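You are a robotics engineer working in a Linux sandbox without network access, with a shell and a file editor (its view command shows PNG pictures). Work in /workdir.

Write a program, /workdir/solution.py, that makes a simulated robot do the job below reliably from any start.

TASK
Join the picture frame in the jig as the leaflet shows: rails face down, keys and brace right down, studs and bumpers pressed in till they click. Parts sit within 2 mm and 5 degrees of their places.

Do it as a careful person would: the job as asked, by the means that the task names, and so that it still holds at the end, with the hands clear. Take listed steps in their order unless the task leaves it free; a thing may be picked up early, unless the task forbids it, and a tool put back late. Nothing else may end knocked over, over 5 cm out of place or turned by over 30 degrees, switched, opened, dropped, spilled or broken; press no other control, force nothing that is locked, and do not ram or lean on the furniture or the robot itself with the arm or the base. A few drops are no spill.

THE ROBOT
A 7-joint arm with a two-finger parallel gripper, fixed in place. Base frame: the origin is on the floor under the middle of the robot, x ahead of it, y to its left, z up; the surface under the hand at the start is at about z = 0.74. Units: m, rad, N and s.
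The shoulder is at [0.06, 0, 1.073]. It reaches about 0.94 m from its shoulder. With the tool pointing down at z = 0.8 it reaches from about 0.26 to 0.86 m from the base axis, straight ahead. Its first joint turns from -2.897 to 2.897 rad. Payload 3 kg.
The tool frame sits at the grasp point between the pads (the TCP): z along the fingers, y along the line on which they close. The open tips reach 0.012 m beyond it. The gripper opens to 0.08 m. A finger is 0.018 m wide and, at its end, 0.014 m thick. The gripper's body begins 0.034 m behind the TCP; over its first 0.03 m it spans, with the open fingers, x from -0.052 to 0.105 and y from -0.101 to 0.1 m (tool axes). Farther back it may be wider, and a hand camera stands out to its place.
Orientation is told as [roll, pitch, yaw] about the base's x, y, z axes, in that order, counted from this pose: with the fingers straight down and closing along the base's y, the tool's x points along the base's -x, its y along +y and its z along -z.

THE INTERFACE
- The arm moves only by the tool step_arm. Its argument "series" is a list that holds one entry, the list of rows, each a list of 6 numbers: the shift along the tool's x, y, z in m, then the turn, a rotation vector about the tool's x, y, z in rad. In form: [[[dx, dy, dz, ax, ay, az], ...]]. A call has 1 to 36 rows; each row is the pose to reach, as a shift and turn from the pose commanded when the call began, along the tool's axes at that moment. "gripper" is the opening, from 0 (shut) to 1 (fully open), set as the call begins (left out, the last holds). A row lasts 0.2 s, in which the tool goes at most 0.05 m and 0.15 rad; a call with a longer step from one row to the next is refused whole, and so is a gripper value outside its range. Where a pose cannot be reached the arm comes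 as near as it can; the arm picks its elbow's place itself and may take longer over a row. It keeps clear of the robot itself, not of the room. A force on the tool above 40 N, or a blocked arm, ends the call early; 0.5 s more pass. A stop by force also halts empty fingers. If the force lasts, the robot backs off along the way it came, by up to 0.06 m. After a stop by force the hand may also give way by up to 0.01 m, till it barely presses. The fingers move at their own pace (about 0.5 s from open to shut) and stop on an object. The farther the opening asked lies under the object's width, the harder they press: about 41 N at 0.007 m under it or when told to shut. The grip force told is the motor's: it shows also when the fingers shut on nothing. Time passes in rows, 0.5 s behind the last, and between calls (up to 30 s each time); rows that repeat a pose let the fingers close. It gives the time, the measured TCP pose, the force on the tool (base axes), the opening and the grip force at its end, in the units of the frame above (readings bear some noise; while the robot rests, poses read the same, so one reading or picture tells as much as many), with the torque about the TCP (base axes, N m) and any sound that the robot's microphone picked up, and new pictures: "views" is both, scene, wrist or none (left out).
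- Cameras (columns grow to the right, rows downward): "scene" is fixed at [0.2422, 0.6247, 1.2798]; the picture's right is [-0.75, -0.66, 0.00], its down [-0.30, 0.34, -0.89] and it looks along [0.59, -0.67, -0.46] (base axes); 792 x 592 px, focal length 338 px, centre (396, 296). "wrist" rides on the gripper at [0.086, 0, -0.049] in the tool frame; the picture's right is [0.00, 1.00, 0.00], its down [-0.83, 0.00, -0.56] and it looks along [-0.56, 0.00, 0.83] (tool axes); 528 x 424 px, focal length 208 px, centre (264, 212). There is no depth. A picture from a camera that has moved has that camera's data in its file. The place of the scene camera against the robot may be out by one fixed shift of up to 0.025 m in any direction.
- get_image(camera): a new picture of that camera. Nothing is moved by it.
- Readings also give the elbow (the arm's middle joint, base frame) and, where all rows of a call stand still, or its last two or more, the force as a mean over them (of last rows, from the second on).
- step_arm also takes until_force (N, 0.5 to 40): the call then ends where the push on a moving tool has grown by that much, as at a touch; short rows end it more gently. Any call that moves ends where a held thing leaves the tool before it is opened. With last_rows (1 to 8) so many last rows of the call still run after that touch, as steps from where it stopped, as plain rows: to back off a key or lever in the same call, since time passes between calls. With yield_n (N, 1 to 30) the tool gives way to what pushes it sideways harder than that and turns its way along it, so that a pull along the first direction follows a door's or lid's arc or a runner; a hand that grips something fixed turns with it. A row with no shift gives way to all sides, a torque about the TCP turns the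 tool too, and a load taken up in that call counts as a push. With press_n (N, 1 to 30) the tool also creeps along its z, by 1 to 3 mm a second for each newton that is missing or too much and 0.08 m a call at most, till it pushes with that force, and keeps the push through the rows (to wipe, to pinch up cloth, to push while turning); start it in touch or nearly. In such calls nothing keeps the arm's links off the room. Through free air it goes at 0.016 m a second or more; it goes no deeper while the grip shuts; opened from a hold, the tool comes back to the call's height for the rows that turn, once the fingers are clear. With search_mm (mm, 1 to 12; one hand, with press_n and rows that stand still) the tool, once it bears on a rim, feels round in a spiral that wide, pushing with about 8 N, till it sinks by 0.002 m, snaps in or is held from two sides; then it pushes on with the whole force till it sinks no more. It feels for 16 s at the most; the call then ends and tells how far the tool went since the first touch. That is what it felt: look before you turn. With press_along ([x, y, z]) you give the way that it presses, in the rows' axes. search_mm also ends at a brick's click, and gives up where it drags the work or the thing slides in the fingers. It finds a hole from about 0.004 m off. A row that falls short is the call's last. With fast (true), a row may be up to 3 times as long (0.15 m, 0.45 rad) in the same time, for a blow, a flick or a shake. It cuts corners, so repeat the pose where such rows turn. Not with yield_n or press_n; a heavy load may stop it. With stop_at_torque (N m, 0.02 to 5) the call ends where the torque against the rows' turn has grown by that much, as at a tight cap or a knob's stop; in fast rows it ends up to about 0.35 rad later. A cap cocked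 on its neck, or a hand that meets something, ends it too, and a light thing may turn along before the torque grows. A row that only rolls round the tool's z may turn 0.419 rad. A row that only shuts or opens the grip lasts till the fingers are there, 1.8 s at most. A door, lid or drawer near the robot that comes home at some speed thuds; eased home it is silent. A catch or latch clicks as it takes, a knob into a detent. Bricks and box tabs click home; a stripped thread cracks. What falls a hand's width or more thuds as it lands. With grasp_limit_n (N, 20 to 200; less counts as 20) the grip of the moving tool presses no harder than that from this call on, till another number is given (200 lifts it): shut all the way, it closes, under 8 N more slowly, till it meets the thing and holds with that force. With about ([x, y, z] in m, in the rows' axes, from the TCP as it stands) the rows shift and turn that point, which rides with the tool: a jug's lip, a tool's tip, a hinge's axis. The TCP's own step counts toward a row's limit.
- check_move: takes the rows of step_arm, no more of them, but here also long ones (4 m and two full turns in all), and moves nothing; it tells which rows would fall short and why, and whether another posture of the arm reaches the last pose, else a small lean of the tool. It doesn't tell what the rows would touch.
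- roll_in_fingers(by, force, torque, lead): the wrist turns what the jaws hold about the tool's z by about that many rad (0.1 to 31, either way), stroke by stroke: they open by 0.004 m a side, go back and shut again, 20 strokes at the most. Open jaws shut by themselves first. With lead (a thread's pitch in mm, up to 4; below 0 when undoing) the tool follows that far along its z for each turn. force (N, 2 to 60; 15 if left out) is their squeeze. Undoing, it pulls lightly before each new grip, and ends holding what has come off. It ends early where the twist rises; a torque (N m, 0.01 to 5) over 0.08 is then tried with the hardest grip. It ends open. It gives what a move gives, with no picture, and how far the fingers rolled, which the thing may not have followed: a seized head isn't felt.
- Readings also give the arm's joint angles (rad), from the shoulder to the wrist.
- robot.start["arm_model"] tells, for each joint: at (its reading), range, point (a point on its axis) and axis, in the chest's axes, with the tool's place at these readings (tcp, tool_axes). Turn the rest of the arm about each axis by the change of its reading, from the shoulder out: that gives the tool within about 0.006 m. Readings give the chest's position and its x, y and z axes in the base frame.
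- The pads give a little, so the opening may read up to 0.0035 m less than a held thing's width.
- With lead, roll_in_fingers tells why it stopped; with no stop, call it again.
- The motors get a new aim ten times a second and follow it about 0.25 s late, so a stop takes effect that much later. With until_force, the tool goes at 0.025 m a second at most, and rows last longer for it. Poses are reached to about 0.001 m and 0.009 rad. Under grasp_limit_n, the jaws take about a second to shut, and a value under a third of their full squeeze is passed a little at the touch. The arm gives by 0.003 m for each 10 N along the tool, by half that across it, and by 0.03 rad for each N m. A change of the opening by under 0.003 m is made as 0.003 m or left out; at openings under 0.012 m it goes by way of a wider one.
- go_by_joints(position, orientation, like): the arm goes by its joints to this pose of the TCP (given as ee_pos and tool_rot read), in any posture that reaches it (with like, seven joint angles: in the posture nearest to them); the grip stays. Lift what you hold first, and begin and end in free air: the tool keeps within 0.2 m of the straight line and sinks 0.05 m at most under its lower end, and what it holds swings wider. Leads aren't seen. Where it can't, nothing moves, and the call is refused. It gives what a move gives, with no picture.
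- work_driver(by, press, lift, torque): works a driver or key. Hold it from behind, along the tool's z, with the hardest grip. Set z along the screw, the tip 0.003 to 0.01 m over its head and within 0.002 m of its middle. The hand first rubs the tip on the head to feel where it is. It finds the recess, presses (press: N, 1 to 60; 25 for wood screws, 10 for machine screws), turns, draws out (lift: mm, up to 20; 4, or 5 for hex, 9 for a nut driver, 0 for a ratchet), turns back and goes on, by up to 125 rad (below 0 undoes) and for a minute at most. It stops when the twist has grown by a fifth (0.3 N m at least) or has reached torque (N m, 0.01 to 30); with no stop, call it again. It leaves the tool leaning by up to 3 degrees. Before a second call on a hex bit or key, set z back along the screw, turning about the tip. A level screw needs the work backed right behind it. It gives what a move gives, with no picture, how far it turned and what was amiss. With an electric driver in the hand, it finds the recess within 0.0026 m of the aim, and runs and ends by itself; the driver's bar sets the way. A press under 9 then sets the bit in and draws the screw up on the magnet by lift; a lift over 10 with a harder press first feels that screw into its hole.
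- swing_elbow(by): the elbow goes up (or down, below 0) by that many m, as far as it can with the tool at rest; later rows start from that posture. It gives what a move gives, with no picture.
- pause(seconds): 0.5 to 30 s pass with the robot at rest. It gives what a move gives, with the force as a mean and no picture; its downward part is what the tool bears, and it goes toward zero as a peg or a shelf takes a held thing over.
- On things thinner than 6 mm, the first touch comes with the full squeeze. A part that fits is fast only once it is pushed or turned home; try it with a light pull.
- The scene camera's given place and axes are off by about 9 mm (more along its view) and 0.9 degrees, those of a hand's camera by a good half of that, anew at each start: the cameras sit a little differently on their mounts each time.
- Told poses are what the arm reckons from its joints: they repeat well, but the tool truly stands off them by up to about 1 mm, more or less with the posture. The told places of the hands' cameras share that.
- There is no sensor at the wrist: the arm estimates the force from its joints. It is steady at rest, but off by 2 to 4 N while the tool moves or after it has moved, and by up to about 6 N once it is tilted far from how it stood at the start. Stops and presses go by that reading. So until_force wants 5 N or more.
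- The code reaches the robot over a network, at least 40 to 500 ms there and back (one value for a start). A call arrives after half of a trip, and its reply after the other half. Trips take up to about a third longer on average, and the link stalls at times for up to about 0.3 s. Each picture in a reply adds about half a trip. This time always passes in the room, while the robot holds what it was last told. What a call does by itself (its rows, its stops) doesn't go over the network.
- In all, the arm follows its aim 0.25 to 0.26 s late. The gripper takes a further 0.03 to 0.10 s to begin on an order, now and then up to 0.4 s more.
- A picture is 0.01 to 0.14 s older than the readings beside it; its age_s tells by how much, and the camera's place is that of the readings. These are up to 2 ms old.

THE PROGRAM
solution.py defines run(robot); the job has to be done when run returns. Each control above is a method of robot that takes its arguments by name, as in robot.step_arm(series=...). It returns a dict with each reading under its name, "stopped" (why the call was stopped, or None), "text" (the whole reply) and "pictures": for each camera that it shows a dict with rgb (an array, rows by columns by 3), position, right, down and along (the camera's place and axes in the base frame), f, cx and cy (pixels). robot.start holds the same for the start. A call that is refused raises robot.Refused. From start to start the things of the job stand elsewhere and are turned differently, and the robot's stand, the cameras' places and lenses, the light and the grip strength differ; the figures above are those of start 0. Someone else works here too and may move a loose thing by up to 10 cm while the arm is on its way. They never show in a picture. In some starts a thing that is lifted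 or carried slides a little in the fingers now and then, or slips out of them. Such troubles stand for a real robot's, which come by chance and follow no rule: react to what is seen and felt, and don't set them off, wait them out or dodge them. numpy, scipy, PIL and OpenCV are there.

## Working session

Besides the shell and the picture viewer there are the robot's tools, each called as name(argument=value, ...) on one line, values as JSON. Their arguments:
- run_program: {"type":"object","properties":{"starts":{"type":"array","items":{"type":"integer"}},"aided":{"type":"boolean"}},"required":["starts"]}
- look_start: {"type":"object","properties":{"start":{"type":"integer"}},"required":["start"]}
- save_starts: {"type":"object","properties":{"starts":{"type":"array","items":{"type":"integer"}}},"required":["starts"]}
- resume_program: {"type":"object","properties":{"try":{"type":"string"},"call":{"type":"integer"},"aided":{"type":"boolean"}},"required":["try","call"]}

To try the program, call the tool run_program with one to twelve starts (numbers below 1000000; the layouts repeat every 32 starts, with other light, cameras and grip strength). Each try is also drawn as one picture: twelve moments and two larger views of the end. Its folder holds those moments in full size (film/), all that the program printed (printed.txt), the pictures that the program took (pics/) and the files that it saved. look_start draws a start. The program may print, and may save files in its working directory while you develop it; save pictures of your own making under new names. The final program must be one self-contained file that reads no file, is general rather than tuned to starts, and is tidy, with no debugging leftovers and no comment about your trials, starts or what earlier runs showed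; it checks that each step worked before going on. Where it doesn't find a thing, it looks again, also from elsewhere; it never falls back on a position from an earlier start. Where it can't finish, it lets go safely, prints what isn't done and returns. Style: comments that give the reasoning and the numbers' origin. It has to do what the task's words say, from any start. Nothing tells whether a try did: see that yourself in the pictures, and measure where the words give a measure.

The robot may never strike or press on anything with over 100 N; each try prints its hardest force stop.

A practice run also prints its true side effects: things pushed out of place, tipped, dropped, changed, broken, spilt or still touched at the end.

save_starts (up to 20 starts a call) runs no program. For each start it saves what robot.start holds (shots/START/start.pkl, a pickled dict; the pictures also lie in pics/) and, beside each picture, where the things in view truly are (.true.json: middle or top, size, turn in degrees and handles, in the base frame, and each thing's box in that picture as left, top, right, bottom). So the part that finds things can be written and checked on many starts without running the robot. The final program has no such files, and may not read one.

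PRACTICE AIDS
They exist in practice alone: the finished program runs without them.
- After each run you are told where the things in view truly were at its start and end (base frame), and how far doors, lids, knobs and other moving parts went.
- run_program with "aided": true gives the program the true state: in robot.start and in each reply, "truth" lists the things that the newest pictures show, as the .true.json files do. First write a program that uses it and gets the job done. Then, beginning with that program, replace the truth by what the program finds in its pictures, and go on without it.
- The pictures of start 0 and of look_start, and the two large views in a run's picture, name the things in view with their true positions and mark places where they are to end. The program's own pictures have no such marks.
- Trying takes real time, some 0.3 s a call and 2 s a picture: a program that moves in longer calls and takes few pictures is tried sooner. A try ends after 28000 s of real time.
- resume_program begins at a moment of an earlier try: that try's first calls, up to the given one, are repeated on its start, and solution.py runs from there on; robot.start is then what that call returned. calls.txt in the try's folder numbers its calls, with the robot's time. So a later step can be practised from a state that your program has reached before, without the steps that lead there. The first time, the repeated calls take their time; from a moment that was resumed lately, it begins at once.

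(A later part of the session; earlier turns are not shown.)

```bash
cd /workdir; cat src/e_*.py src/f_*.py
```

```text
# ---------------------------------------------------------------- finding the parts

WORK_AREA = (-680, -420, 620, 420)


class Part:
    def __init__(self, name, T, score=1.0):
        self.name, self.shape, self.pose, self.score = name, SHAPES[name], T, score

    @property
    def middle(self):
        return apply(self.pose, self.shape.middle)


class Relief:
    """Height map of the fixed things and of some parts, a cell a millimetre."""

    def __init__(self, parts):
        x0, y0, x1, y1 = WORK_AREA
        self.origin = np.array([x0, y0])
        self.top = np.full((y1 - y0, x1 - x0), TABLE_Z, np.float32)
        self._grown = {}
        for shape in [BOARD, PLATE, BLOCKS] + CORNERS:
            self._add(shape, np.eye(4))
        for part in parts:
            self._add(part.shape, part.pose)

    def _add(self, shape, T):
        for k, corners in enumerate(shape.corners):
            corners = apply(T, corners) - (*self.origin, 0)
            left, top = np.maximum(np.int32(corners[:, :2].min(0)) - 1, 0)
            right, bottom = np.maximum(np.int32(corners[:, :2].max(0)) + 3, 0)
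            window = self.top[top:bottom, left:right]
            if not window.size:
                continue
            covered = shape.paint(np.zeros(window.shape, np.uint8), k, corners[:, :2] - (left, top))
            x, y, height = corners[corners[:, 2].argmax()]
            if abs(T[2, 2]) > 0.8:
                v, u = np.indices(window.shape)
                height = np.minimum(height, height - ((u + left - x) * T[0, 2]
                                                      + (v + top - y) * T[1, 2]) / T[2, 2])
            np.maximum(window, height, out=window, where=covered > 0, casting="unsafe")

    def height(self, points, margin=0):
        """The greatest height within `margin` of each point."""
        if margin not in self._grown:
            brush = cv2.getStructuringElement(cv2.MORPH_ELLIPSE, (2 * margin + 1,) * 2)
            self._grown[margin] = cv2.dilate(self.top, brush)
        cells = np.clip(np.rint(points[..., :2] - self.origin), 0, np.array(self.top.shape[::-1]) - 1)
        return self._grown[margin][np.int32(cells[..., 1]), np.int32(cells[..., 0])]

    def clears(self, points, margin, gap):
        return np.all(self.height(points, margin) < points[:, 2] - gap)

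    def room(self, tool, opening):
        """How many mm the fingers have to spare sideways; 0 if any of the hand would touch."""
        body = apply(tool, HAND_BODY)
        if not self.clears(body, 5, 2) or near_leaflet(body, 0):
            return 0
        finger = FINGER + (0, opening / 2, 0)
        fingers = apply(tool, np.vstack([finger, finger * (1, -1, 1)]))
        return next((margin for margin in (5, 3, 2, 1) if self.clears(fingers, margin, 0.8)), 0)

    def lay(self, shape, T, off_centre=0.0):
        """The pose in which a bar comes to rest if it is let down level: its weight lowest."""
        grid = np.array(list(itertools.product(*(
            np.linspace(a + 1, b - 1, n) for a, b, n in zip(shape.low, shape.high, (58, 7, 4))))))
        points = apply(T, grid[shape.contains(grid)])
        middle = apply(T, shape.middle + (off_centre, 0, 0))
        under = apply(T, shape.vertices)[:, 2].min()
        lift = self.height(points) - under
        low = points[:, 2] < under + 1.5
        arms = np.c_[np.ones(len(points)), points[:, :2] - middle[:2]]
        z, gx, gy = optimize.linprog([1, 0, 0], -arms[low], -lift[low],
                                     bounds=[(None, None), (-0.3, 0.3), (-0.3, 0.3)]).x
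        return pose(*middle + z * UP, (gy, -gx, 0)) @ pose(*-middle) @ T


def near_leaflet(points, margin):
    x, y, z = points.T
    face = np.minimum(TABLE_Z + (y + margin / 5 - LEAFLET_Y) * LEAFLET_SLOPE, LEAFLET_Z)
    return np.any((np.abs(x) < LEAFLET_X + 5 + margin) & (z < face + 5))


def resting(name, x, y, z, yaw, attitude):
    """Pose of a part, turned by `attitude` from its proper way up, on level ground at z."""
    shape = SHAPES[name]
    T = flat(x, y, 0, yaw) @ attitude @ pose(*-shape.middle)
    return raised(T, z - apply(T, shape.vertices)[:, 2].min())


UPRIGHT, LYING, ON_SIDE, UPSIDE_DOWN = np.eye(4), pitched(-PI / 2), pose(turn=(PI / 2, 0, 0)), pitched(PI)


def shifts_within(reach, step, axes=((1, 0, 0), (0, 1, 0))):
    steps = np.arange(-int(reach / step), int(reach / step) + 1) * step
    return np.array(list(itertools.product(steps, steps))) @ np.array(axes, float)


def best_fit(guesses, views, reach, count=4):
    """The likeliest among (name, pose) guesses, each tried within `reach` and then refined."""
    scale = np.mean([view.eye[2] / view.f for view in views])
    shifts, tried = shifts_within(reach, max(2 * scale, reach / 8)), []
    for name, T in guesses:
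        scores = likeness(name, T, views, shifts, blur=2.2)
        tried.append((scores.max(), name, pose(*shifts[scores.argmax()]) @ T))
    parts = []
    for _, name, T in sorted(tried, key=lambda t: -t[0])[:count]:
        T = refine(name, T, views)
        parts.append(Part(name, T, likeness(name, T, views)[0]))
    note("  fit", [(p.name[:3], round(p.score, 2), round(p.pose[2, 2], 1)) for p in parts])  #D
    return max(parts, key=lambda part: part.score)


def refine(name, T, views):
    """A resting part's pose is free on the ground; its height and lean are nearly known."""
    upward = np.abs(T[2, :3]) > 0.7
    leaning = np.abs(T[2, :3]).max() < 0.9995
    shift = np.where(upward, 2.0 if leaning else 0.5, 3.0)
    turn = np.where(upward, 0.15, 0.04 if leaning else 0.004)
    if SHAPES[name].round:
        turn[2] = 1e-4
    return fit_edges(SHAPES[name], T, views, np.r_[shift, turn], (4, 2.5, 1.5, 1.5), False)[0]


def locate_bar(names, x, y, yaw, views, relief, reach):
    """A rail or the brace about there, either way round."""
    name, guesses = names[0], []
    for turn in (0, PI)[:1 if name == "brace" else 2]:
        level = resting(name, x, y, 0, yaw + turn, UPRIGHT)
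        # Over an edge a bar may have tipped either way.
        lays = [relief.lay(SHAPES[name], level, off) for off in (-reach, reach)]
        for T in lays[:1 if np.allclose(*lays, atol=0.01) else 2]:
            guesses += [(name, T @ flat(0, 0, 0, a)) for a in np.arange(-2, 3) * reach / 400]
    part = best_fit(guesses, views, reach)
    if len(names) > 1:
        part.name = "bottom rail" if has_holes(part.pose, views) else "plain rail"
        part.shape = SHAPES[part.name]
    return part


def has_holes(T, views):
    """Whether a long rail shows dark spots where the bottom rail has its holes."""
    darkness = []
    for view, hole in itertools.product(views, SHAPES["bottom rail"].holes):
        points = apply(T, np.c_[np.vstack([circle(1.5, 8), circle(8, 8)]) + hole, np.zeros(16)])
        if view.sees(points).all():
            u, v = np.int32(view.project(points) + 0.5).T
            light = view.tints()[2][v, u]
            darkness.append(np.median(light[8:]) - light[:8].mean())
    note("  holes", np.array(darkness))  #D
    return len(darkness) > 0 and np.mean(darkness) > 0.2


def locate_small(names, x, y, views, relief, reach):
    """A key, stud or bumper about there, whichever way up."""
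    guesses = []
    around = relief.height(shifts_within(reach, reach / 2) + (x, y, 0))
    for name, z in itertools.product(names, np.unique(np.round(around))):
        if name == "key":
            ways = [(a, yaw) for a in (UPRIGHT, ON_SIDE, LYING) for yaw in np.arange(12) * PI / 12]
        else:
            ways = [(UPRIGHT, 0), (UPSIDE_DOWN, 0)] + [(LYING, yaw) for yaw in np.arange(20) * PI / 10]
        guesses += [(name, resting(name, x, y, z, yaw, attitude)) for attitude, yaw in ways]
    for name, hole in itertools.product(set(names) - {"key"}, HOLDER_HOLES):
        if np.hypot(x - hole[0], y - hole[1]) < reach + 4:
            guesses.append((name, resting(name, *hole, HOLDER_Z - 9, 0, UPRIGHT)))
    return best_fit(guesses, views, reach, 6)


def locate_held(name, held, view):
    """A held part's pose in the tool's frame, its score, and the score of the pose it had.

    Between the pads it can only shift in their plane and turn about the line between them.
    One view hardly tells how far off it is, so a slide is taken to go downward, unless the
    camera looks that way.  The pads' grooves keep a round part from turning.
    """
    shape, tool = SHAPES[name], view.tool
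    middle = tool @ pose(z=5)
    ray, down = -apply(inv(middle), view.eye), -tool[2, :3]
    ray, down = np.arctan2(ray[0], ray[2]), np.arctan2(down[0], down[2])
    pivot = middle @ pitched(down if abs(np.sin(down - ray)) > 0.5 else ray + PI / 2)
    shifts, tried = np.arange(-6, 12, 0.5)[:, None] * pivot[:3, 2], []
    for turn in [0] if shape.round else np.arange(-12, 13) * (0.015 if shape.long else 0.05):
        T = pivot @ pitched(turn) @ inv(pivot) @ tool @ held
        scores = likeness(name, T, [view], shifts, 2.0, held=True)
        tried.append((scores.max() - 0.1 * abs(turn), pose(*shifts[scores.argmax()]) @ T))
    spread = (0.7 if shape.long else 0.1, 0.2, 3, 0.003, 0.003 if shape.round else 0.1, 0.003)
    T = fit_edges(shape, max(tried, key=lambda t: t[0])[1], [view], spread, rim_only=False,
                  held=True, pivot=pivot)[0]
    return inv(tool) @ T, *(likeness(name, P, [view], held=True)[0] for P in (T, tool @ held))


def seen_from_above(views, images, z, cell, known):
    """The mean of the views' images on a plane, without what the known things cover.

    Steep views count most, since they show things of any height at their true place.
    """
    x, y = np.meshgrid(np.arange(WORK_AREA[0], WORK_AREA[2], cell),
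                       np.arange(WORK_AREA[1], WORK_AREA[3], cell))
    total, weight = 0, 0
    for view, image in zip(views, images):
        hidden = sum(np.float32(view.silhouette(*thing)) for thing in known) + np.zeros(image.shape)
        cv2.fillConvexPoly(hidden, cv2.convexHull(np.int32(view.project(LEAFLET).clip(-1e4, 1e4))), 1)
        hidden = np.float32(cv2.dilate(hidden, np.ones((3, 3))) > 0)
        laid, valid = view.from_above(image, WORK_AREA, z, cell)
        valid *= 1 - view.from_above(hidden, WORK_AREA, z, cell)[0]
        slant = np.hypot(x - view.eye[0], y - view.eye[1]) / view.eye[2]
        valid = valid * (slant < 1.5) / (1 + slant ** 2) ** 3
        total, weight = total + laid * valid, weight + valid
    return np.float32(total / (weight + 1e-6)), np.float32(weight > 0.01)


def peaks(score, cell, least, spacing, count):
    """Places (x, y, row, column) of the highest separate maxima of a map of the work area."""
    score, found = score.copy(), []
    while len(found) < count and score.max() > least:
        row, column = np.unravel_index(score.argmax(), score.shape)
        found.append((WORK_AREA[0] + cell * column, WORK_AREA[1] + cell * row, row, column))
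        cv2.circle(score, (int(column), int(row)), int(spacing / cell), -1, -1)
    return found


def nearest_views(views, x, y, count=3):
    point = np.array([[x, y, 10.0]])
    seeing = [view for view in views if view.sees(point, 10)[0]] or views
    return sorted(seeing, key=lambda view: np.linalg.norm(view.eye - point))[:count]


def find_parts(views, wanted, known):
    """Looks for the wanted parts (names, with repeats) in views from high up."""
    wanted, found = list(wanted), []

    def cover(names=SHAPES):
        return [(part.shape, part.pose) for part in known + found if part.name in names]

    def accept(part, least):
        note("found", part.name, part.middle, np.degrees(heading(part.pose)), "up %.2f" % part.pose[2, 2], part.score, part.score > least)  #D
        if part.score > least:
            wanted.remove(part.name)
            found.append(part)
        return part.score > least

    # Longest first, as a short outline would also match a piece of a longer part.
    for names in (LONG_RAILS, ("short rail",), ("brace",)):
        for _ in range(sum(name in names for name in wanted)):
            wood, valid = seen_from_above(views, [view.colour("wood") for view in views], 16, 3.0,
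                                          cover() + [(BLOCKS, np.eye(4))])
            score, angle = match_outline(wood, valid, [SHAPES[names[0]].prisms[0][0]], 3.0,
                                         np.radians(np.arange(0, 180 if "brace" in names else 360, 4)), 9)
            for x, y, row, column in peaks(score, 3.0, 0.2, 25, 4):
                if accept(locate_bar([name for name in names if name in wanted], x, y, angle[row, column],
                                     nearest_views(views, x, y), Relief(known + found), 10), 0.4):
                    break
    relief = Relief(known + found)
    # Rails have spots of their own, so only a part that is nowhere else is looked for on them.
    for names, on_rails in itertools.product((("key", "stud"), ("bumper",)), (False, True)):
        if not any(name in wanted for name in names):
            continue
        images = [view.bright_spots() if "bumper" in names else view.colour("yellow") for view in views]
        spots = seen_from_above(views, images, 12, 2.0, cover(names if on_rails else SHAPES))[0]
        spots = cv2.GaussianBlur(spots, (0, 0), 2.5)
        spots -= cv2.GaussianBlur(spots, (0, 0), 8)
        for x, y, row, column in peaks(spots, 2.0, 0.25 if on_rails else 0.08, 20, 10):
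            if candidates := [name for name in names if name in wanted]:
                note("  spot", x, y, spots[row, column])  #D
                part = locate_small(candidates, x, y, nearest_views(views, x, y, 2), relief, 9)
                # Glinting brass shows no clean edges from afar, unlike the matt keys.
                if part.score < 0.5 and "stud" in candidates and part.name == "key":
                    part = Part("stud", resting("stud", x, y, relief.height(part.middle), 0, LYING), 0.2)
                accept(part, 0.1 if part.name == "stud" else 0.45)
    return found


# ---------------------------------------------------------------- choosing a hold

class Seat:
    """Where a part belongs.  It is let go `proud` mm above that, and then pressed home."""

    def __init__(self, name, T, proud):
        self.name, self.pose, self.proud, self.entry = name, T, proud, raised(T, proud)
        self.spot = np.r_[T[:2, 3], FRAME_Z]
        self.part, self.tries = None, 0


def all_seats():
    """The seats in the leaflet's order; the rail with two holes lies toward the reader."""
    return ([Seat("bottom rail", flat(0, -71.5, FRAME_Z, 0), 6),
             Seat("plain rail", flat(0, 71.5, FRAME_Z, PI), 6)]
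            + [Seat("short rail", flat(101.5 * side, 0, FRAME_Z, side * PI / 2), 6) for side in (-1, 1)]
            + [Seat("key", flat(99 * sx, 69 * sy, FRAME_Z, -sx * sy * PI / 4), 8) for sx, sy in CORNER_SIGNS]
            + [Seat("brace", flat(0, 0, FRAME_Z, PI / 2), 8)]
            + [Seat("stud", flat(101.5 * side, 0, FRAME_Z + 16, 0), 4) for side in (-1, 1)]
            + [Seat("bumper", flat(62 * side, -71.5, FRAME_Z + 11.6, 0), 4) for side in (-1, 1)])


def symmetries(name):
    if SHAPES[name].round:
        return [flat(0, 0, 0, k * PI / 12) for k in range(24)]
    if "rail" in name:
        return [np.eye(4)]
    return [over @ flat(0, 0, 0, turn) for turn in (0, PI)
            for over in (np.eye(4), pose(z=-14, turn=(PI, 0, 0)))]


class Hold:
    """A pose of the tool for taking a part, with the opening on the way down.  One that is not
    `sure` may turn the part as the fingers close, and serves only to lay it elsewhere."""

    def __init__(self, part, tool, width, cost, sure):
        self.tool, self.width, self.cost, self.sure, self.opening = tool, width, cost, sure, None
        self.held = inv(tool) @ part.pose


def tip_drop(tilt):
    """How far the fingers' lowest corner lies under the TCP."""
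    return TIP * np.cos(tilt) + 9 * abs(np.sin(tilt))


def bar_holds(part):
    """Across a rail or the brace; off-centre, tilted or rolled only for room or reach."""
    brace, half = part.name == "brace", part.shape.high[0]
    width = 22 if brace else 27
    # The brace is held shallow so that it can enter its pockets while held.
    grips = [(6.5, 0, 0), (11, 0, 0.5)] if brace else [(11, 0, 0)]
    grips += [(min(11, -part.shape.low[2] - 1.3 - (width / 2 + 18) * np.sin(roll)), side * roll, 4 + 15 * roll)
              for roll in (0.14, 0.2, 0.26) for side in (-1, 1)]
    for offset in np.arange(-60, 61, 10):
        # The pads stay clear of the mitres and of the pocket in the middle of a long rail.
        if abs(offset) > half - (30 if brace else 40) or (half > 100 and abs(offset) < 16):
            continue
        for yaw, tilt, (depth, roll, extra) in itertools.product((0, PI), (0, 0.25, -0.25, 0.5, -0.45, 0.7), grips):
            if not roll or abs(tilt) < 0.3:
                tool = pose(offset, 0, -depth, (roll, 0, 0)) @ hand(0, 0, tip_drop(tilt), yaw, tilt)
                yield Hold(part, part.pose @ tool, width, abs(offset) / 40 + 5 * abs(tilt) + extra, not roll)


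def small_holds(part, ground):
    """Holds on a key, stud or bumper.  One that lies is taken with the hand tilted by about
    45 degrees, so that tilting the other way brings it upright."""
    T, shape = part.pose, part.shape
    points, axis = apply(T, shape.vertices), T[:3, 2]
    standing, low = abs(axis[2]) > 0.7, max(points[:, 2].min(), ground) + 1.5
    # Each way of closing the fingers, and whether it leaves the part's pose in them certain.
    if standing and shape.round:
        ways = [(k * PI / 12, True) for k in range(12)]
        low = max(low, points[:, 2].max() - 9) if axis[2] > 0 else low
    elif standing:
        ways = [(heading(T) + turn, turn == 0) for turn in (0, 0.3, -0.3, PI / 2)]
        low = points[:, 2].max() - 6.5
    else:
        across = np.arctan2(axis[1], axis[0]) + PI / 2
        ways = [(across + turn, turn == 0) for turn in np.arange(12) * PI / 12]
    for (way, sure), flip in itertools.product(ways, (-PI / 2, PI / 2)):
        closing, along = (np.array([np.cos(a), np.sin(a)]) for a in (way, way + flip))
        span = points[:, :2] @ closing
        grips = [(tilt, 0) for tilt in (0, 0.35, -0.35, -0.52, 0.6, 0.79, 0.87)]
        for tilt, offset in (grips if sure else grips[:3]) + [(0, d) for d in (3, -3, 6, -6)]:
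            aim = part.middle
            if shape.round and not standing and abs(closing @ axis[:2]) < 0.7:
                # With a tilt it is held near its top, so that the pin stands out beyond the pads.
                aim = apply(T, (0, 0, -2 if abs(tilt) > 0.5 else -7))
            tool = hand(0, 0, low + tip_drop(tilt), way + flip, tilt)
            tool[:2, 3] = ((span.max() + span.min()) / 2 * closing + (aim[:2] @ along + offset) * along
                           - 3.3 * tool[:2, 2])
            cost = abs(offset) / 3 + abs(tilt) * (0.5 if sure and axis[2] < 0.7 else 6)
            if not sure:
                cost += 1 + np.ptp(span) / 10 + 3 * abs(np.sin(2 * (way - ways[0][0])))
            yield Hold(part, tool, np.ptp(span), cost, sure and not offset)


class Planner:
    """Finds poses of the hand that touch nothing and that the arm reaches."""

    def __init__(self, arm, others):
        self.arm, self.others, self.relief = arm, others, Relief(others)

    def strain(self, tool):
        """A cost for poses that are near the arm's limits or near the leaflet, which may shift."""
        return (3 * ramp(self.arm.stretch(tool), STRETCH - 16, STRETCH)
                + 0.15 * abs(self.arm.wrist_yaw(tool) - 0.3)
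                + 1.5 * near_leaflet(apply(tool, HAND_BODY), 100))

    def picks(self, part):
        """The holds for which there is room, the best first."""
        relief, found = Relief(self.others + [part]), []
        ground = min(self.relief.height(part.middle), part.middle[2] - 5)
        for hold in bar_holds(part) if part.shape.long else small_holds(part, ground):
            if self.arm.stretch(hold.tool) > STRETCH or not self.relief.room(hold.tool, hold.width + 1):
                continue
            room, play = max((relief.room(hold.tool, hold.width + 2 * play), play) for play in (2, 3, 4.5, 7))
            if room:
                hold.opening = hold.width + 2 * play
                hold.cost += 4 / room + self.strain(hold.tool)
                found.append(hold)
        return sorted(found, key=lambda hold: hold.cost)

    def delivery(self, name, held, width, target):
        """The best (cost, symmetry) for bringing a held part to a target, or None."""
        options = []
        for symmetry in symmetries(name):
            tool = target @ symmetry @ inv(held)
            if tool[2, 2] < -0.48 and abs(tool[2, 1]) < 0.15:
                room = self.relief.room(tool, width + 6)
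                if room:
                    # Tilted toward the robot or sideways, the wrist stays well bent.
                    bearing = self.arm.bearing(tool[:3, 3])
                    outward = tool[:2, 2] @ (np.cos(bearing), np.sin(bearing))
                    cost = 2 / room + self.strain(tool) + 3 * max(outward, 0) + 2 * (1 + tool[2, 2])
                    options.append((cost, tool, symmetry))
        for cost, tool, symmetry in sorted(options, key=lambda option: option[0]):
            if self.arm.reaches(tool):
                return cost, symmetry
        return None

    def direct(self, part, seat):
        """The best hold with which a part can go straight to its seat, or None."""
        best, least = None, np.inf
        for hold in self.picks(part):
            if hold.cost > least:
                break
            way = hold.sure and self.delivery(part.name, hold.held, hold.width, seat.entry)
            if way and hold.cost + way[0] < least and self.arm.reaches(hold.tool):
                best, least = hold, hold.cost + way[0]
        return best

    def settled_tilt(self, name, held):
        """The hand's tilt at which a held part is nearest to how it should be laid down, and
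        how far off that is: studs and bumpers lying, the rest flat."""
        def off(tilt):
            upright = abs((hand(0, 0, 0, 0, tilt) @ held)[2, 2])
            return np.arcsin(min(upright, 1)) if SHAPES[name].round else np.arccos(min(upright, 1))

        tilt = min(np.arange(-26, 44) * 0.02, key=lambda tilt: off(tilt) + 0.1 * abs(tilt))
        return tilt, off(tilt)

    def rest_stop(self, name, held, width, seat, near):
        """A pose of the tool for laying a held part on free board, from where it can go on."""
        tilt, shape = self.settled_tilt(name, held)[0], SHAPES[name]
        spots = [(side * x, y) for side in (-1, 1) for x in (200, 250, 300, 350) for y in (-20, 30, 80)]
        spots += [(x, -230) for x in (-250, -150, 0, 150, 250)]
        for x, y in sorted(spots, key=lambda s: np.hypot(s[0] - near[0], s[1] - near[1]) + 300 * (s[1] < -99)):
            ground = self.relief.height(np.array([x, y]))
            if ground > 0 or self.relief.height(np.array([x, y]), 28) > ground:
                continue
            for yaw in sorted(np.arange(8) * PI / 4, key=lambda a: abs(wrap(a - PI / 2))):
                tool = hand(0, 0, 0, yaw, tilt)
                points = apply(tool @ held, shape.vertices)
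                z = ground + max(0.3 - points[:, 2].min(), 1.5 + tip_drop(tilt))
                tool[:3, 3] = *((x, y) - apply(tool @ held, shape.middle)[:2]), z
                T = tool @ held
                if shape.round:
                    laid = resting(name, x, y, ground, np.arctan2(-T[1, 2], -T[0, 2]), LYING)
                else:
                    laid = resting(name, x, y, ground, heading(T), UPRIGHT)
                under = self.relief.height(apply(laid, shape.points), 5)
                if (np.all(under == ground) and self.relief.room(tool, width + 14) >= 3
                        and self.arm.reaches(tool) and self.direct(Part(name, laid), seat)):
                    return tool, laid
        return None

    def indirect(self, part, seat):
        """The best hold for first laying a part down elsewhere or another way up, or None."""
        holds = self.picks(part)
        for hold in holds:
            hold.cost += 6 * self.settled_tilt(part.name, hold.held)[1]
        for hold in sorted(holds, key=lambda hold: hold.cost):
            if self.arm.reaches(hold.tool):
                return hold
        return None
```

```bash
cd /workdir; cat src/g_*.py
```

```text
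# ---------------------------------------------------------------- the job

# Camera places (x, y) from which the board and the table around it are seen.
SURVEY = [(300, 40), (300, -150), (200, -260), (-200, -260), (-330, -140), (-330, 20)]
WIDE_SURVEY = [(0, -40), (450, -60), (450, -260), (0, -330), (-480, -260), (-480, -40), (170, 60), (-170, 60)]
TRIES = 12          # for each seat; turning a part over takes two or three


class Job:
    def __init__(self, robot):
        self.arm = Arm(robot)
        self.seats = all_seats()
        self.loose = []
        self.lost_at = None     # where a part was last known to be
        self.taken_at = None    # the tool's pose as it closed on the held part

    # ------------------------------------------------------------ moving about

    def things(self, but=None):
        return [part for part in self.loose + [seat.part for seat in self.seats]
                if part and part is not but]

    def go(self, goal, **options):
        """Up, across and down, no higher than it takes to pass over everything, so that a part
        that slips has little way to fall."""
        arm, relief = self.arm, Relief(self.things())
        finger = FINGER[::3] + (0, max(arm.opening, options.get("opening", 0)) / 2, 0)
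        points = np.vstack([HAND_BODY, finger, finger * (1, -1, 1)])
        if arm.load:
            points = np.vstack([points, apply(arm.load[1], arm.load[0].points)])
        here = arm.tool
        # A long way also clears whatever may have been put on the board unseen.
        floor = 28 if apart(here, goal) > 25 else TABLE_Z
        for height in range(int(min(here[2, 3], goal[2, 3])), 240, 6):
            ends = [raised(T, max(height - T[2, 3], 0)) for T in (here, goal)]
            sweep = np.vstack([apply(T, points) for T in ends[:1] + arm.line(*ends, 8.0, 0.06)])
            if sweep[:, 2].min() > floor and relief.clears(sweep, 5, 5) and not near_leaflet(sweep, 0):
                break
        way = [T for T, end in zip(ends, (here, goal)) if T[2, 3] > end[2, 3] + 1]
        arrived = arm.move(*way, goal, **options)
        self.check_load()
        if not arrived or np.linalg.norm((arm.tool - goal)[:3, 3]) > 6:
            raise Mishap("the arm fell short " + arm.stopped)

    def look_down(self, point, height, yaw, **options):
        """A view from `height` above a point, with the hand's camera just short of it."""
        x, y = point[:2] - 8 * np.array([np.cos(yaw), np.sin(yaw)])
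        self.go(self.arm.camera_at(x, y, point[2] + height, yaw), look=True, **options)
        return self.arm.view()

    def feel(self, goal, force, step=2.0):
        """Goes slowly down toward a pose till the push grows by `force`.  Returns how far above
        it the tool has stopped."""
        self.arm.move(goal, step=step, until_force=force)
        self.check_load()
        return self.arm.tool[2, 3] - goal[2, 3]

    def check_load(self):
        arm = self.arm
        if arm.load and ("left the tool" in arm.stopped or arm.opening < 4):
            self.lost_at, arm.load = apply(arm.tool @ arm.load[1], arm.load[0].middle), None
            raise Mishap("the part slipped out of the fingers")

    def rise(self):
        """Goes up clear of everything, empty-handed, and sets the elbow right."""
        arm = self.arm
        if arm.tool[2, 3] < 70:
            arm.move(raised(arm.tool, 80 - arm.tool[2, 3]))
        x, y = arm.tool[:2, 3]
        if arm.elbow_astray():
            self.go(hand(np.clip(x, -300, 300), np.clip(y, -60, 0), 150, arm.bearing((x, y))))
            arm.raise_elbow()

    # ------------------------------------------------------------ finding

    def missing(self):
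        names = [seat.name for seat in self.seats if not seat.part]
        for part in self.loose:
            if part.name in names:
                names.remove(part.name)
        return names

    def survey(self, places):
        views = []
        for x, y in places:
            self.go(self.arm.camera_at(x, y, 270, PI / 2, 0.25), look=True, opening=80)
            views.append(self.arm.view())
        self.loose += find_parts(views, self.missing(), self.things())

    def find(self, seat):
        """The nearest loose part for a seat.  One that got lost is looked for at once, as it
        may lie in the way: first round where it was, then everywhere."""
        def parts():
            return [part for part in self.loose if part.name == seat.name]

        if self.lost_at is not None:
            x, y, self.lost_at = self.lost_at[0], min(self.lost_at[1], 60), None
            self.survey([(x, y - 70), (x + 30, y + 20)])
        if not parts():
            # It may have been mistaken for another part.
            self.loose = []
            self.survey(SURVEY)
        if not parts():
            self.survey(WIDE_SURVEY)
        if not parts():
            raise Mishap(f"no {seat.name} is to be seen")
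        return min(parts(), key=lambda part: apart(part.pose, seat.pose))

    def relocate(self, part, views, reach):
        """Corrects a loose part's pose from close views; one that is gone is forgotten."""
        x, y, _ = part.middle
        relief = Relief([thing for thing in self.things(part) if thing.shape.long])
        if part.shape.long:
            names = LONG_RAILS if part.name in LONG_RAILS and not self.seats[0].part else (part.name,)
            seen = locate_bar(names, x, y, heading(part.pose), views, relief, reach)
        else:
            seen = locate_small(("bumper",) if part.name == "bumper" else ("key", "stud"), x, y, views, relief, reach)
        note("relocate", part.name, part.middle, "->", seen.name, seen.middle, np.degrees(heading(seen.pose)), "up %.3f" % seen.pose[2, 2], seen.score)  #D
        if seen.score < (0.3 if seen.name == "stud" else 0.45):
            self.loose.remove(part)
            self.lost_at = part.middle
            raise Mishap(f"the {part.name} is not where it was")
        name = part.name
        for other in self.loose:
            if other.name == seen.name != name and name in LONG_RAILS:
                other.name, other.shape = name, part.shape
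        vars(part).update(vars(seen))
        if seen.name != name:
            raise Mishap(f"what looked like a {name} is a {seen.name}")

    # ------------------------------------------------------------ taking and holding

    def choose_hold(self, part, seat):
        planner = Planner(self.arm, self.things(part))
        hold = planner.direct(part, seat)
        direct, hold = hold is not None, hold or planner.indirect(part, seat)
        if hold is None:
            raise Mishap(f"there is no room or reach for taking the {part.name}")
        note("hold", part.name, "direct" if direct else "indirect", twist(hold.held)[:3], "yaw", np.degrees(self.arm.wrist_yaw(hold.tool)), "tilt", np.degrees(np.arcsin(hold.tool[2, 0])), "open", hold.opening, "cost", hold.cost)  #D
        return hold, direct

    def take(self, part, seat):
        """Picks a part up.  Returns whether it can go straight to the seat."""
        arm = self.arm
        hold = self.choose_hold(part, seat)[0]
        top = np.r_[part.middle[:2], apply(part.pose, part.shape.vertices)[:, 2].max()]
        # Long parts are seen from higher up and from nearer their end, to get them in whole.
        yaw, long = yaw_of(hold.tool), part.shape.long
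        back = 0.45 * part.shape.high[0] * long * np.array([np.cos(yaw), np.sin(yaw), 0])
        views = [self.look_down(top - back, 150 if long else 95, yaw, opening=80)]
        self.relocate(part, views, 8)
        hold = self.choose_hold(part, seat)[0]
        # The last look is from right over the hold, so little time is left for things to change.
        self.go(raised(hold.tool, 30), look=True)
        self.relocate(part, views + [arm.view()], 3)
        hold, direct = self.choose_hold(part, seat)
        above = raised(hold.tool, top[2] + 6 + tip_drop(0.6) - hold.tool[2, 3])
        arm.move(arm.tool, opening=hold.opening)
        self.go(above, rest=1)
        if self.feel(hold.tool, 8, 2.5) > 2.5:
            arm.move(above)
            raise Mishap(f"the fingers met something beside the {part.name}")
        arm.move(arm.tool, opening=0, rest=3)
        note("grip", arm.opening, hold.width, arm.reply["gripper_force"], twist(inv(hold.tool) @ arm.tool))  #D
        if not (-4.5 < arm.opening - hold.width < 2 if hold.sure else 9 < arm.opening < hold.width + 2):
            self.let_go(hold.opening)
            raise Mishap(f"the fingers missed the {part.name}")
        # Closing has centred and squared the part; the rest follows from the hand's true pose.
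        off = twist(inv(arm.tool) @ hold.tool) * (1, 0, 1, 0, 1, 0)
        arm.load, self.taken_at = (part.shape, untwist(off) @ hold.held), arm.tool
        self.loose.remove(part)
        arm.move(raised(arm.tool, 12), step=6, look=direct)
        self.check_load()
        if direct:
            self.check_hold(part.name, arm.view())
        return direct

    def let_go(self, opening):
        arm = self.arm
        arm.load = None
        arm.move(arm.tool, opening=opening, rest=3)
        arm.move(raised(arm.tool, 25), step=10)

    def check_hold(self, name, view):
        """Sees whether the held part has slid between the pads, and if so where it is now."""
        shape, held = self.arm.load
        T, score, kept = locate_held(name, held, view)
        change = twist(pose(z=-5) @ T @ inv(held) @ pose(z=5))
        note("in hand", name, "kept", kept, "new", score, change[:3], np.degrees(change[3:]), true_hold(self.arm, name))  #D
        if score > kept + 0.15:
            self.arm.load = shape, T

    def lay_down(self, seat):
        """Lays the held part on free board, so that it can be taken afresh."""
        arm, (shape, held) = self.arm, self.arm.load
        stop = Planner(arm, self.things()).rest_stop(seat.name, held, arm.opening, seat, arm.tool[:2, 3])
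        tool, laid = stop or (self.taken_at, self.taken_at @ held)
        note("lay down", seat.name, stop is not None, tool[:3, 3], np.degrees(arm.wrist_yaw(tool)), np.degrees(np.arcsin(tool[2, 0])))  #D
        self.go(raised(tool, 12))
        self.feel(raised(tool, -0.3), 6, 1.5)
        self.let_go(arm.opening + (14 if stop else 6))
        self.loose.append(Part(seat.name, laid))

    # ------------------------------------------------------------ fitting

    def orient(self, seat):
        """Chooses among the ways in which a symmetric part can go into its seat."""
        arm, (shape, held) = self.arm, self.arm.load
        way = Planner(arm, self.things()).delivery(seat.name, held, arm.opening + 1, seat.entry)
        if way is None:
            raise Mishap(f"held so, the {seat.name} can't be brought to its place")
        arm.load = shape, held @ inv(way[1])

    def aim(self, target, proud):
        """The tool's pose that brings the held part `proud` mm over a place."""
        return raised(target, proud) @ inv(self.arm.load[1])

    def hover(self, target, proud):
        """Brings the held part exactly over a place.  The joints stick within a millimetre of
        their aim, so the move is repeated with what is left of the error."""
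        arm, goal, corners = self.arm, self.aim(target, proud), self.arm.load[0].vertices
        self.go(raised(goal, 6))
        for lift in (2.5, 0, 0, 0, 0):
            arm.move(raised(goal, lift), step=2, rest=1)
            self.check_load()
            error = apply(arm.tool @ arm.load[1], corners) - apply(target, corners)
            note("  hover", lift, np.hypot(*error.T[:2]).max())  #D
            if not lift and np.hypot(*error.T[:2]).max() < 0.35:
                break

    def measure_rails(self, view, near):
        """Corrects the poses of the seated rails from their edges near a point."""
        for seat in self.seats[:4]:
            shape, T = seat.part.shape, seat.part.pose
            close = np.linalg.norm(apply(T, shape.points) - near, axis=1) < 45
            # Two mitres meet in one line, which tells nothing of either.
            x, y = np.abs(shape.points[:, 0]), shape.points[:, 1]
            close &= np.abs(x + y + 13.5 - shape.high[0]) > 0.5
            T, found, count = fit_edges(shape, T, [view], (0.8, 0.8, 0.02, 1e-4, 1e-4, 0.003), select=close)
            if count > 8:
                note("  rail", seat.name, twist(inv(seat.pose) @ T)[:2], 1e3 * twist(inv(seat.pose) @ T)[5], found, count)  #D
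            if count > 8 and found > 0.5:
                seat.part.pose = T

    def place_of(self, seat):
        """A seat as it truly lies, from the rails that form it."""
        if seat.name == "brace":
            near, far = (apply(rail.part.pose, (0, 7, 0)) for rail in self.seats[:2])
            return flat(*(near + far)[:2] / 2, FRAME_Z, np.arctan2(*(far - near)[1::-1]))
        rails = [rail for rail in self.seats[:4] if np.min(np.linalg.norm(
            apply(rail.pose, rail.part.shape.points)[:, :2] - seat.pose[:2, 3], axis=1)) < 8]
        moved = [twist(inv(seat.pose) @ rail.part.pose @ inv(rail.pose) @ seat.pose) for rail in rails]
        note("  place", *[m[:2] for m in moved])  #D
        return seat.pose @ untwist(np.mean(moved, 0) * (1, 1, 0, 0, 0, 1))

    def fit_rail(self, seat):
        arm = self.arm
        self.go(self.aim(seat.pose, 27), look=True)
        self.check_hold(seat.name, arm.view())
        # A short rail comes down a little outside its place, clear of the mitres, and the
        # bevel of the jig's corners guides it in.
        outside = seat.pose @ pose(y=-1.2 if seat.name == "short rail" else 0)
        self.go(self.aim(outside, 27), rest=1)
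        if self.feel(self.aim(outside, 10), 8) < 2:
            self.feel(self.aim(seat.pose, -1.5), 10, 1.5)
        note("rail at", twist(inv(seat.pose) @ arm.tool @ arm.load[1]), arm.reply["contact_force"])  #D
        if (arm.tool @ arm.load[1])[2, 3] > FRAME_Z + seat.proud:
            raise Mishap(f"the {seat.name} caught on its way down")
        self.let_go(arm.opening + 8)

    def fit_inlay(self, seat):
        """Sets a key, the brace, a stud or a bumper well into its place and lets it go."""
        arm, depth = self.arm, 9 if SHAPES[seat.name].round else 14
        if seat.name == "brace":
            self.go(self.aim(seat.pose, depth + 12), look=True)
            view = arm.view()
        else:
            view = self.look_down(seat.spot, 85, yaw_of(self.aim(seat.pose, 0)))
            self.measure_rails(view, seat.spot)
        self.check_hold(seat.name, view)
        target = self.place_of(seat)
        self.hover(target, depth + 1.5)
        entry = self.aim(target, seat.proud)
        left = self.feel(entry, 7, 1.0)
        note("left", seat.name, left, twist(inv(entry) @ arm.tool)[:2], true_hold(self.arm, seat.name))  #D
        if left > 1.5:
            arm.run([arm.tool] * 3, press_n=8, search_mm=2.5, press_along=(-arm.tool[2, :3]).tolist())
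            self.check_load()
            left = arm.tool[2, 3] - entry[2, 3]
            note("searched", left, (arm.tool - entry)[:2, 3], arm.stopped[:40])  #D
            if left > 1.5:
                arm.move(raised(arm.tool, 15), step=5, look=True)
                self.check_hold(seat.name, arm.view())  #D
                raise Mishap(f"the {seat.name} did not find its way in")
        self.let_go(arm.opening + 6)

    def press(self, seat):
        """Presses a part home with the shut fingertips.  Returns whether it is down, and for a
        stud or bumper whether it has clicked."""
        arm, clicks = self.arm, SHAPES[seat.name].round
        tool = hand(*seat.spot[:2], seat.pose[2, 3] + TIP, PI / 2)
        self.go(raised(tool, seat.proud + 9), opening=0)
        height = self.feel(raised(tool, -3), 6, 1.5) - 3
        note("touch", height)  #D
        # Higher up lies something that is not in its place; lower down the place is empty.
        if not -2.2 < height < seat.proud + 3:
            return False
        for force in (15, 30):
            if height > 0.4 or (clicks and not arm.clicked):
                arm.run([arm.tool] * 10, press_n=force)
                height = arm.tool[2, 3] - tool[2, 3]
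                note("pressed", force, height, arm.reply["contact_force"], arm.clicked)  #D
        arm.move(raised(arm.tool, 30), step=6)
        return height < 1

    def sits(self, seat, view):
        """Whether a view shows the seat's part in its place."""
        part = best_fit([(seat.name, seat.pose)], [view], 3)
        off = twist(inv(seat.pose) @ part.pose)
        note("SEATED", seat.name, off[:3], np.degrees(off[3:]), part.score)  #D
        return part.score > 0.35 and np.hypot(*off[:2]) < 2.5 and abs(off[5]) < 0.06

    def fill(self, seat):
        """One try at getting a part into its seat."""
        arm = self.arm
        part = self.find(seat)
        if seat.name == "brace":
            for spot in seat.spot + ((0, -65, 0), (0, 65, 0)):
                self.measure_rails(self.look_down(spot, 85, PI / 2, opening=80), spot)
        if not self.take(part, seat):
            return
        self.orient(seat)
        arm.clicked = False
        if "rail" in seat.name:
            self.fit_rail(seat)
        else:
            self.fit_inlay(seat)
        seat.part = Part(seat.name, seat.pose)
        down = self.press(seat)
        if not (self.sits(seat, self.look_down(seat.spot, 100, PI / 2, opening=80)) and down):
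            seat.part, self.lost_at = None, seat.spot
            raise Mishap(f"the {seat.name} does not sit right")

    def work(self):
        arm = self.arm
        if not resumed(self):  #D
         for _ in range(3):
            find_jig(arm)
            arm.raise_elbow()
            if calibrate(arm):
                break
         else:
            raise Stuck("the jig's corners are not to be made out")
        save_state(self)  #D
        while seat := next((seat for seat in self.seats if not seat.part), None):
            seat.tries += 1
            if seat.tries > TRIES:
                raise Stuck(f"the {seat.name} would not go in")
            try:
                checkpoint(self)  #D
                if arm.load:
                    self.lay_down(seat)
                self.rise()
                self.fill(seat)
            except Mishap as mishap:
                note("MISHAP", mishap)  #D
                print(f"Trying again: {mishap}.")

    def withdraw(self):
        """Sets down what is held and takes the hand away."""
        arm = self.arm
        if arm.load:
            self.go(raised(self.taken_at, 12))
            self.feel(self.taken_at, 6)
            self.let_go(arm.opening + 6)
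        arm.move(raised(arm.tool, max(150 - arm.tool[2, 3], 1)))


def run(robot):
    job = Job(robot)
    try:
        job.work()
    except (Stuck, Mishap) as trouble:
        print(f"Giving up: {trouble}.  Not done:", ", ".join(s.name for s in job.seats if not s.part))
    try:
        job.withdraw()
    except Mishap as mishap:
        print(f"The hand could not withdraw: {mishap}.")
```

```bash
cd /workdir; cat src/dev.py ed.py build.sh summ.py tile.py resume.py off.py; ls; ls runs 2>/dev/null | tail -30
```

```text
# ---- development harness
import pickle as _pickle, time as _time, traceback as _tb
STD = {'stopped','text','time_s','ee_pos','tool_rot','contact_force','ft_torque','grip_width','gripper_force','joint angles','elbow',"joints allow a turn about the tool's z of",'chest position','chest axes','pictures','truth','mean force'}
_LOG = []
_F = [None]
def _fmt(a):
    if isinstance(a, np.ndarray): return np.array2string(a, precision=2, suppress_small=True, max_line_width=300, separator=' ')
    if isinstance(a, (float, np.floating)): return '%.2f' % a
    if isinstance(a, list): return '[' + ' '.join(_fmt(b) for b in a) + ']'
    return str(a)
def note(*a):
    s = '#%d ' % (len(_LOG) + _BASE[0]) + ' '.join(_fmt(x) for x in a)
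    if _F[0]: _F[0].write(s + '\n'); _F[0].flush()
    else: print(s)
class _Rec:
    def __init__(s, r):
        s._r = r; s.start = {**(RESUME[2] if RESUME else {}), **{k: v for k, v in r.start.items() if k != 'pictures' or not RESUME}}; s.Refused = r.Refused
    def __getattr__(s, n):
        f = getattr(s._r, n)
        def g(**k):
            r = f(**k); d = dict(r)
            d['pictures'] = {c: {**p, 'rgb': cv2.imencode('.png', p['rgb'])[1]} for c, p in (r.get('pictures') or {}).items()}
            _LOG.append((n, k, d)); return r
        return g
def save_state(job):
    a = job.arm; _pickle.dump((a.base, a.mount_error, a.told_mount, a.grey, [], a.finger_error), open('state.pkl', 'wb'))
_CK = {}
def checkpoint(job):
    a = job.arm
    _CK[len(_LOG) + _BASE[0]] = _pickle.dumps(dict(arm={k: v for k, v in vars(a).items() if k not in ('robot', 'reply', 'load')},
        load=a.load and (next(n for n, s in SHAPES.items() if s is a.load[0]), a.load[1]),
        loose=[(p.name, p.pose) for p in job.loose], seats=[s.part and s.part.pose for s in job.seats], lost_at=job.lost_at, taken_at=job.taken_at))
    note('checkpoint')
_BASE = [0]
RESUME = None
def resumed(job):
    if not RESUME: return False
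    d = _pickle.loads(RESUME[1]); vars(job.arm).update(d['arm']); _BASE[0] = RESUME[0]
    job.arm.load = d['load'] and (SHAPES[d['load'][0]], d['load'][1])
    job.loose = [Part(*p) for p in d['loose']]; job.lost_at, job.taken_at = d['lost_at'], d['taken_at']
    for s, T in zip(job.seats, d['seats']): s.part = None if T is None else Part(s.name, T)
    return True
_NM = {'key': 'dovetail key', 'brace': 'pine brace', 'stud': 'hanging stud', 'bumper': 'rubber bumper'}
def true_hold(arm, name):
    out = []
    for t in arm.reply.get('truth', []):
        if t['name'] == _NM.get(name, name) and arm.reply.get('pictures'):
            T = arm.tool @ arm.load[1]
            d = arm.tool[:3, :3].T @ (apply(arm.base, 1e3 * np.array(t['centre'])) - apply(T, arm.load[0].middle))
            if np.linalg.norm(d) < 25: out += ['TRUE', d.round(1), 'tilt', t['tilt'], 'vs', int(round(np.degrees(np.arccos(np.clip(T[2, 2], -1, 1)))))]
    return out
_run = run
def run(robot):
    _F[0] = open('notes.txt', 'w'); t = _time.process_time()
    try: _run(_Rec(robot))
    except Exception: note(_tb.format_exc()); print(_tb.format_exc()[-600:])
    finally:
        note('cpu', _time.process_time() - t)
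        _pickle.dump((dict(robot.start), _LOG), open('log.pkl', 'wb')); _pickle.dump(_CK, open('ck.pkl', 'wb'))
import os; os.chdir('/workdir')
def sub(path, old, new, count=1):
    path = 'src/' + [f for f in os.listdir('src') if f.startswith(path) and f.endswith('.py')][0]
    s = open(path).read()
    assert old in s, (path, old)
    open(path, 'w').write(s.replace(old, new, count))
def between(path, start, end, new):
    path = 'src/' + [f for f in os.listdir('src') if f.startswith(path) and f.endswith('.py')][0]
    s = open(path).read(); a = s.index(start); b = s.index(end, a) if end else len(s)
    open(path, 'w').write(s[:a] + new + s[b:])
#!/bin/bash
# build.sh main.py : development build
cd /workdir/src; cat [a-m]_*.py $1 dev.py > ../solution.py; python3 -m py_compile ../solution.py
"""compact digest of runs: summ.py PREFIX [-v]"""
import sys, glob, re, numpy as np
for d in sorted(glob.glob(f'/workdir/runs/{sys.argv[1]}*'), key=lambda d: (d.split('/')[-1][:3], int(d.split('start')[1].split('_')[0]))):
    try: T = open(d + '/notes.txt').read().splitlines()
    except FileNotFoundError: continue
    out = []
    for l in T:
        w = l.split()
        if len(w) < 2: continue
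        n, k = w[0], w[1]
        if k == 'fingers': out.append('f' + ' '.join(w[2:]))
        elif k == 'MISHAP': out.append('\n   ' + n + ' !' + ' '.join(w[2:])[:60] + '\n  ')
        elif k == 'left': out.append('%s%.0f' % (w[2][:2], float(w[3])))
        elif k == 'searched': out.append('(s%.0f %s)' % (float(w[2]), re.search(r'\[(.*?)\]', l).group(1)))
        elif k == 'rail' and w[2] == 'at':
            v = np.array(re.search(r'\[(.*?)\]', l).group(1).split(), float); out.append('r%.0f' % v[2])
        elif k == 'lay': out.append('lay')
        elif k == 'in':
            m = re.search(r'kept (\S+) new (\S+) (\[.*?\]) (\[.*?\])(.*)', l); a, b = float(m[1]), float(m[2])
            t = re.search(r'TRUE \[(.*?)\] tilt (\d+) vs (\d+)', l); off = False
            if t:
                v = np.array(t[1].split(), float); off = np.hypot(v[0], v[2]) > 1.7 or min(abs(int(t[2]) - int(t[3])), abs(180 - int(t[2]) - int(t[3]))) > 2
            if b > a + .15 or off:
                s = np.array(m[3][1:-1].split(), float); r = np.array(m[4][1:-1].split(), float)
                out.append('\n   %s %s %s %.2f>%.2f x%.1f z%.1f t%.0f%s\n  ' % (n, w[3], 'UPD' if b > a + .15 else 'MISSED', a, b, s[0], s[2], r[1], ' true x%.1f z%.1f %s/%s' % (v[0], v[2], t[2], t[3]) if t else ''))
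        elif k == 'SEATED':
            v = np.array(re.search(r'\[(.*?)\]', l).group(1).split(), float); s = float(w[-1])
            if s < .55 or np.hypot(*v[:2]) > 1.7: out.append('[%s off %.1f sc %.2f]' % (n, np.hypot(*v[:2]), s))
        elif k == 'pressed' and w[2] == '30': out.append('P30' + w[-1][0])
        elif k == 'Traceback': out.append('CRASH')
        elif k == 'cpu': out.append('end' + n)
    print(d.split('/')[-1], re.sub(r'\n\s*\n', '\n', ' '.join(out)))
"""tile.py run:call[:x,y,z][:size] ... -> /tmp/m.png"""
from off import *
tiles = []; cache = {}
for a in sys.argv[1:]:
    p = a.split(':'); run = p[0]
    if run not in cache: cache[run] = load(run)
    arm, L, st, view = cache[run]; v = view(int(p[1]))
    size = int(p[3]) if len(p) > 3 else 110
    c = v.project(np.array(p[2].split(','), float)) if len(p) > 2 and p[2] not in ('', 'h') else np.array([264., 290.]) if len(p) > 2 and p[2] == 'h' else None
    if c is None: im = cv2.resize(bgr(v), (400, 320), interpolation=cv2.INTER_AREA)
    else: im = cv2.resize(cv2.getRectSubPix(bgr(v), (size, size), tuple(c)), (320, 320), interpolation=cv2.INTER_CUBIC)
    cv2.putText(im, run[9:] + ':' + p[1], (3, 14), 0, 0.5, (255, 255, 0), 1); tiles.append(im)
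rows = [np.hstack(tiles[i:i + 4]) for i in range(0, len(tiles), 4)]; W = max(r.shape[1] for r in rows)
cv2.imwrite('/tmp/m.png', np.vstack([np.pad(r, ((0, 0), (0, W - r.shape[1]), (0, 0))) for r in rows]))
"""resume.py RUN CALL: dev build that goes on from that checkpoint"""
import pickle, sys, subprocess
run, call = sys.argv[1], int(sys.argv[2])
subprocess.run(['/workdir/build.sh'])
ck = pickle.load(open(f'/workdir/runs/{run}/ck.pkl', 'rb'))
if call not in ck: raise SystemExit(str(sorted(ck)))
s = pickle.load(open(f'/workdir/runs/{run}/log.pkl', 'rb'))[0]
keep = {k: s[k] for k in ('arm_model', 'chest position', 'chest axes')}
keep['pictures'] = {c: {**p, 'rgb': p['rgb'][:2, :2]} for c, p in s['pictures'].items()}
open('/workdir/solution.py', 'a').write(f'\nRESUME = _pickle.loads({pickle.dumps((call, ck[call], keep))!r})\n')
"""offline helpers"""
import pickle, glob, sys, time
exec(open('/workdir/solution.py').read())
class Fake:
    def __init__(s, start): s.start = start
def decode(r):
    r = dict(r); r['pictures'] = {c: {**p, 'rgb': cv2.imdecode(p['rgb'], 1)} for c, p in r['pictures'].items()}
    return r
def load(run):
    s, L = pickle.load(open(f'/workdir/runs/{run}/log.pkl', 'rb'))[:2]
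    st = pickle.load(open(f'/workdir/runs/{run}/state.pkl', 'rb'))
    if 'arm_model' not in s: raise SystemExit('no model')
    arm = Arm(Fake(s)); arm.base, arm.mount_error, arm.told_mount, arm.grey = st[:4]; arm.finger_error = st[5] if len(st) > 5 else np.eye(4)
    def view(n):
        arm.reply = decode(L[n - 1][2]); return arm.view()
    return arm, L, st, view
def truth(arm, L, upto=None):
    out = {}
    for _, _, r in L[:upto]:
        for t in r.get('truth', []):
            c = apply(arm.base, 1e3 * np.array(t['centre']))
            out[(t['name'], tuple(np.round(c / 5)))] = (t['name'], c, np.radians(t['yaw']) + heading(arm.base), t['tilt'])
    return list(out.values())
RUNS = ['008_start1', '008_start6', '010_start2', '010_start7', '010_start11', '010_start12', '010_start21']
def bgr(v): return np.ascontiguousarray(np.uint8(v.rgb[..., ::-1]))
__pycache__
build.sh
cal0.npy
cal0.py
cal0b.npy
cal1.py
d0
data0.pkl
dump2.py
ed.py
explore.py
fitgeo.py
geo.py
lib0.py
mont.py
off.py
pics
resume.py
runs
shots
solution.py
src
start0
summ.py
t_cal.py
t_cal2.py
t_cal3.py
t_close.py
t_dims.py
t_find.py
t_fing.py
t_inhand.py
t_plan.py
t_txt.py
tile.py
004_start0
005_start0
006_start0
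006_start12
006_start13
006_start14
006_start15
006_start2
007_start0
008_start1
008_start6
009_start0
009_start1
010_start11
010_start12
010_start2
010_start21
010_start28
010_start7
011_start3
012_start0
012_start14
013_start0
013_start1
013_start13
013_start15
013_start2
013_start4
013_start5
013_start6
```

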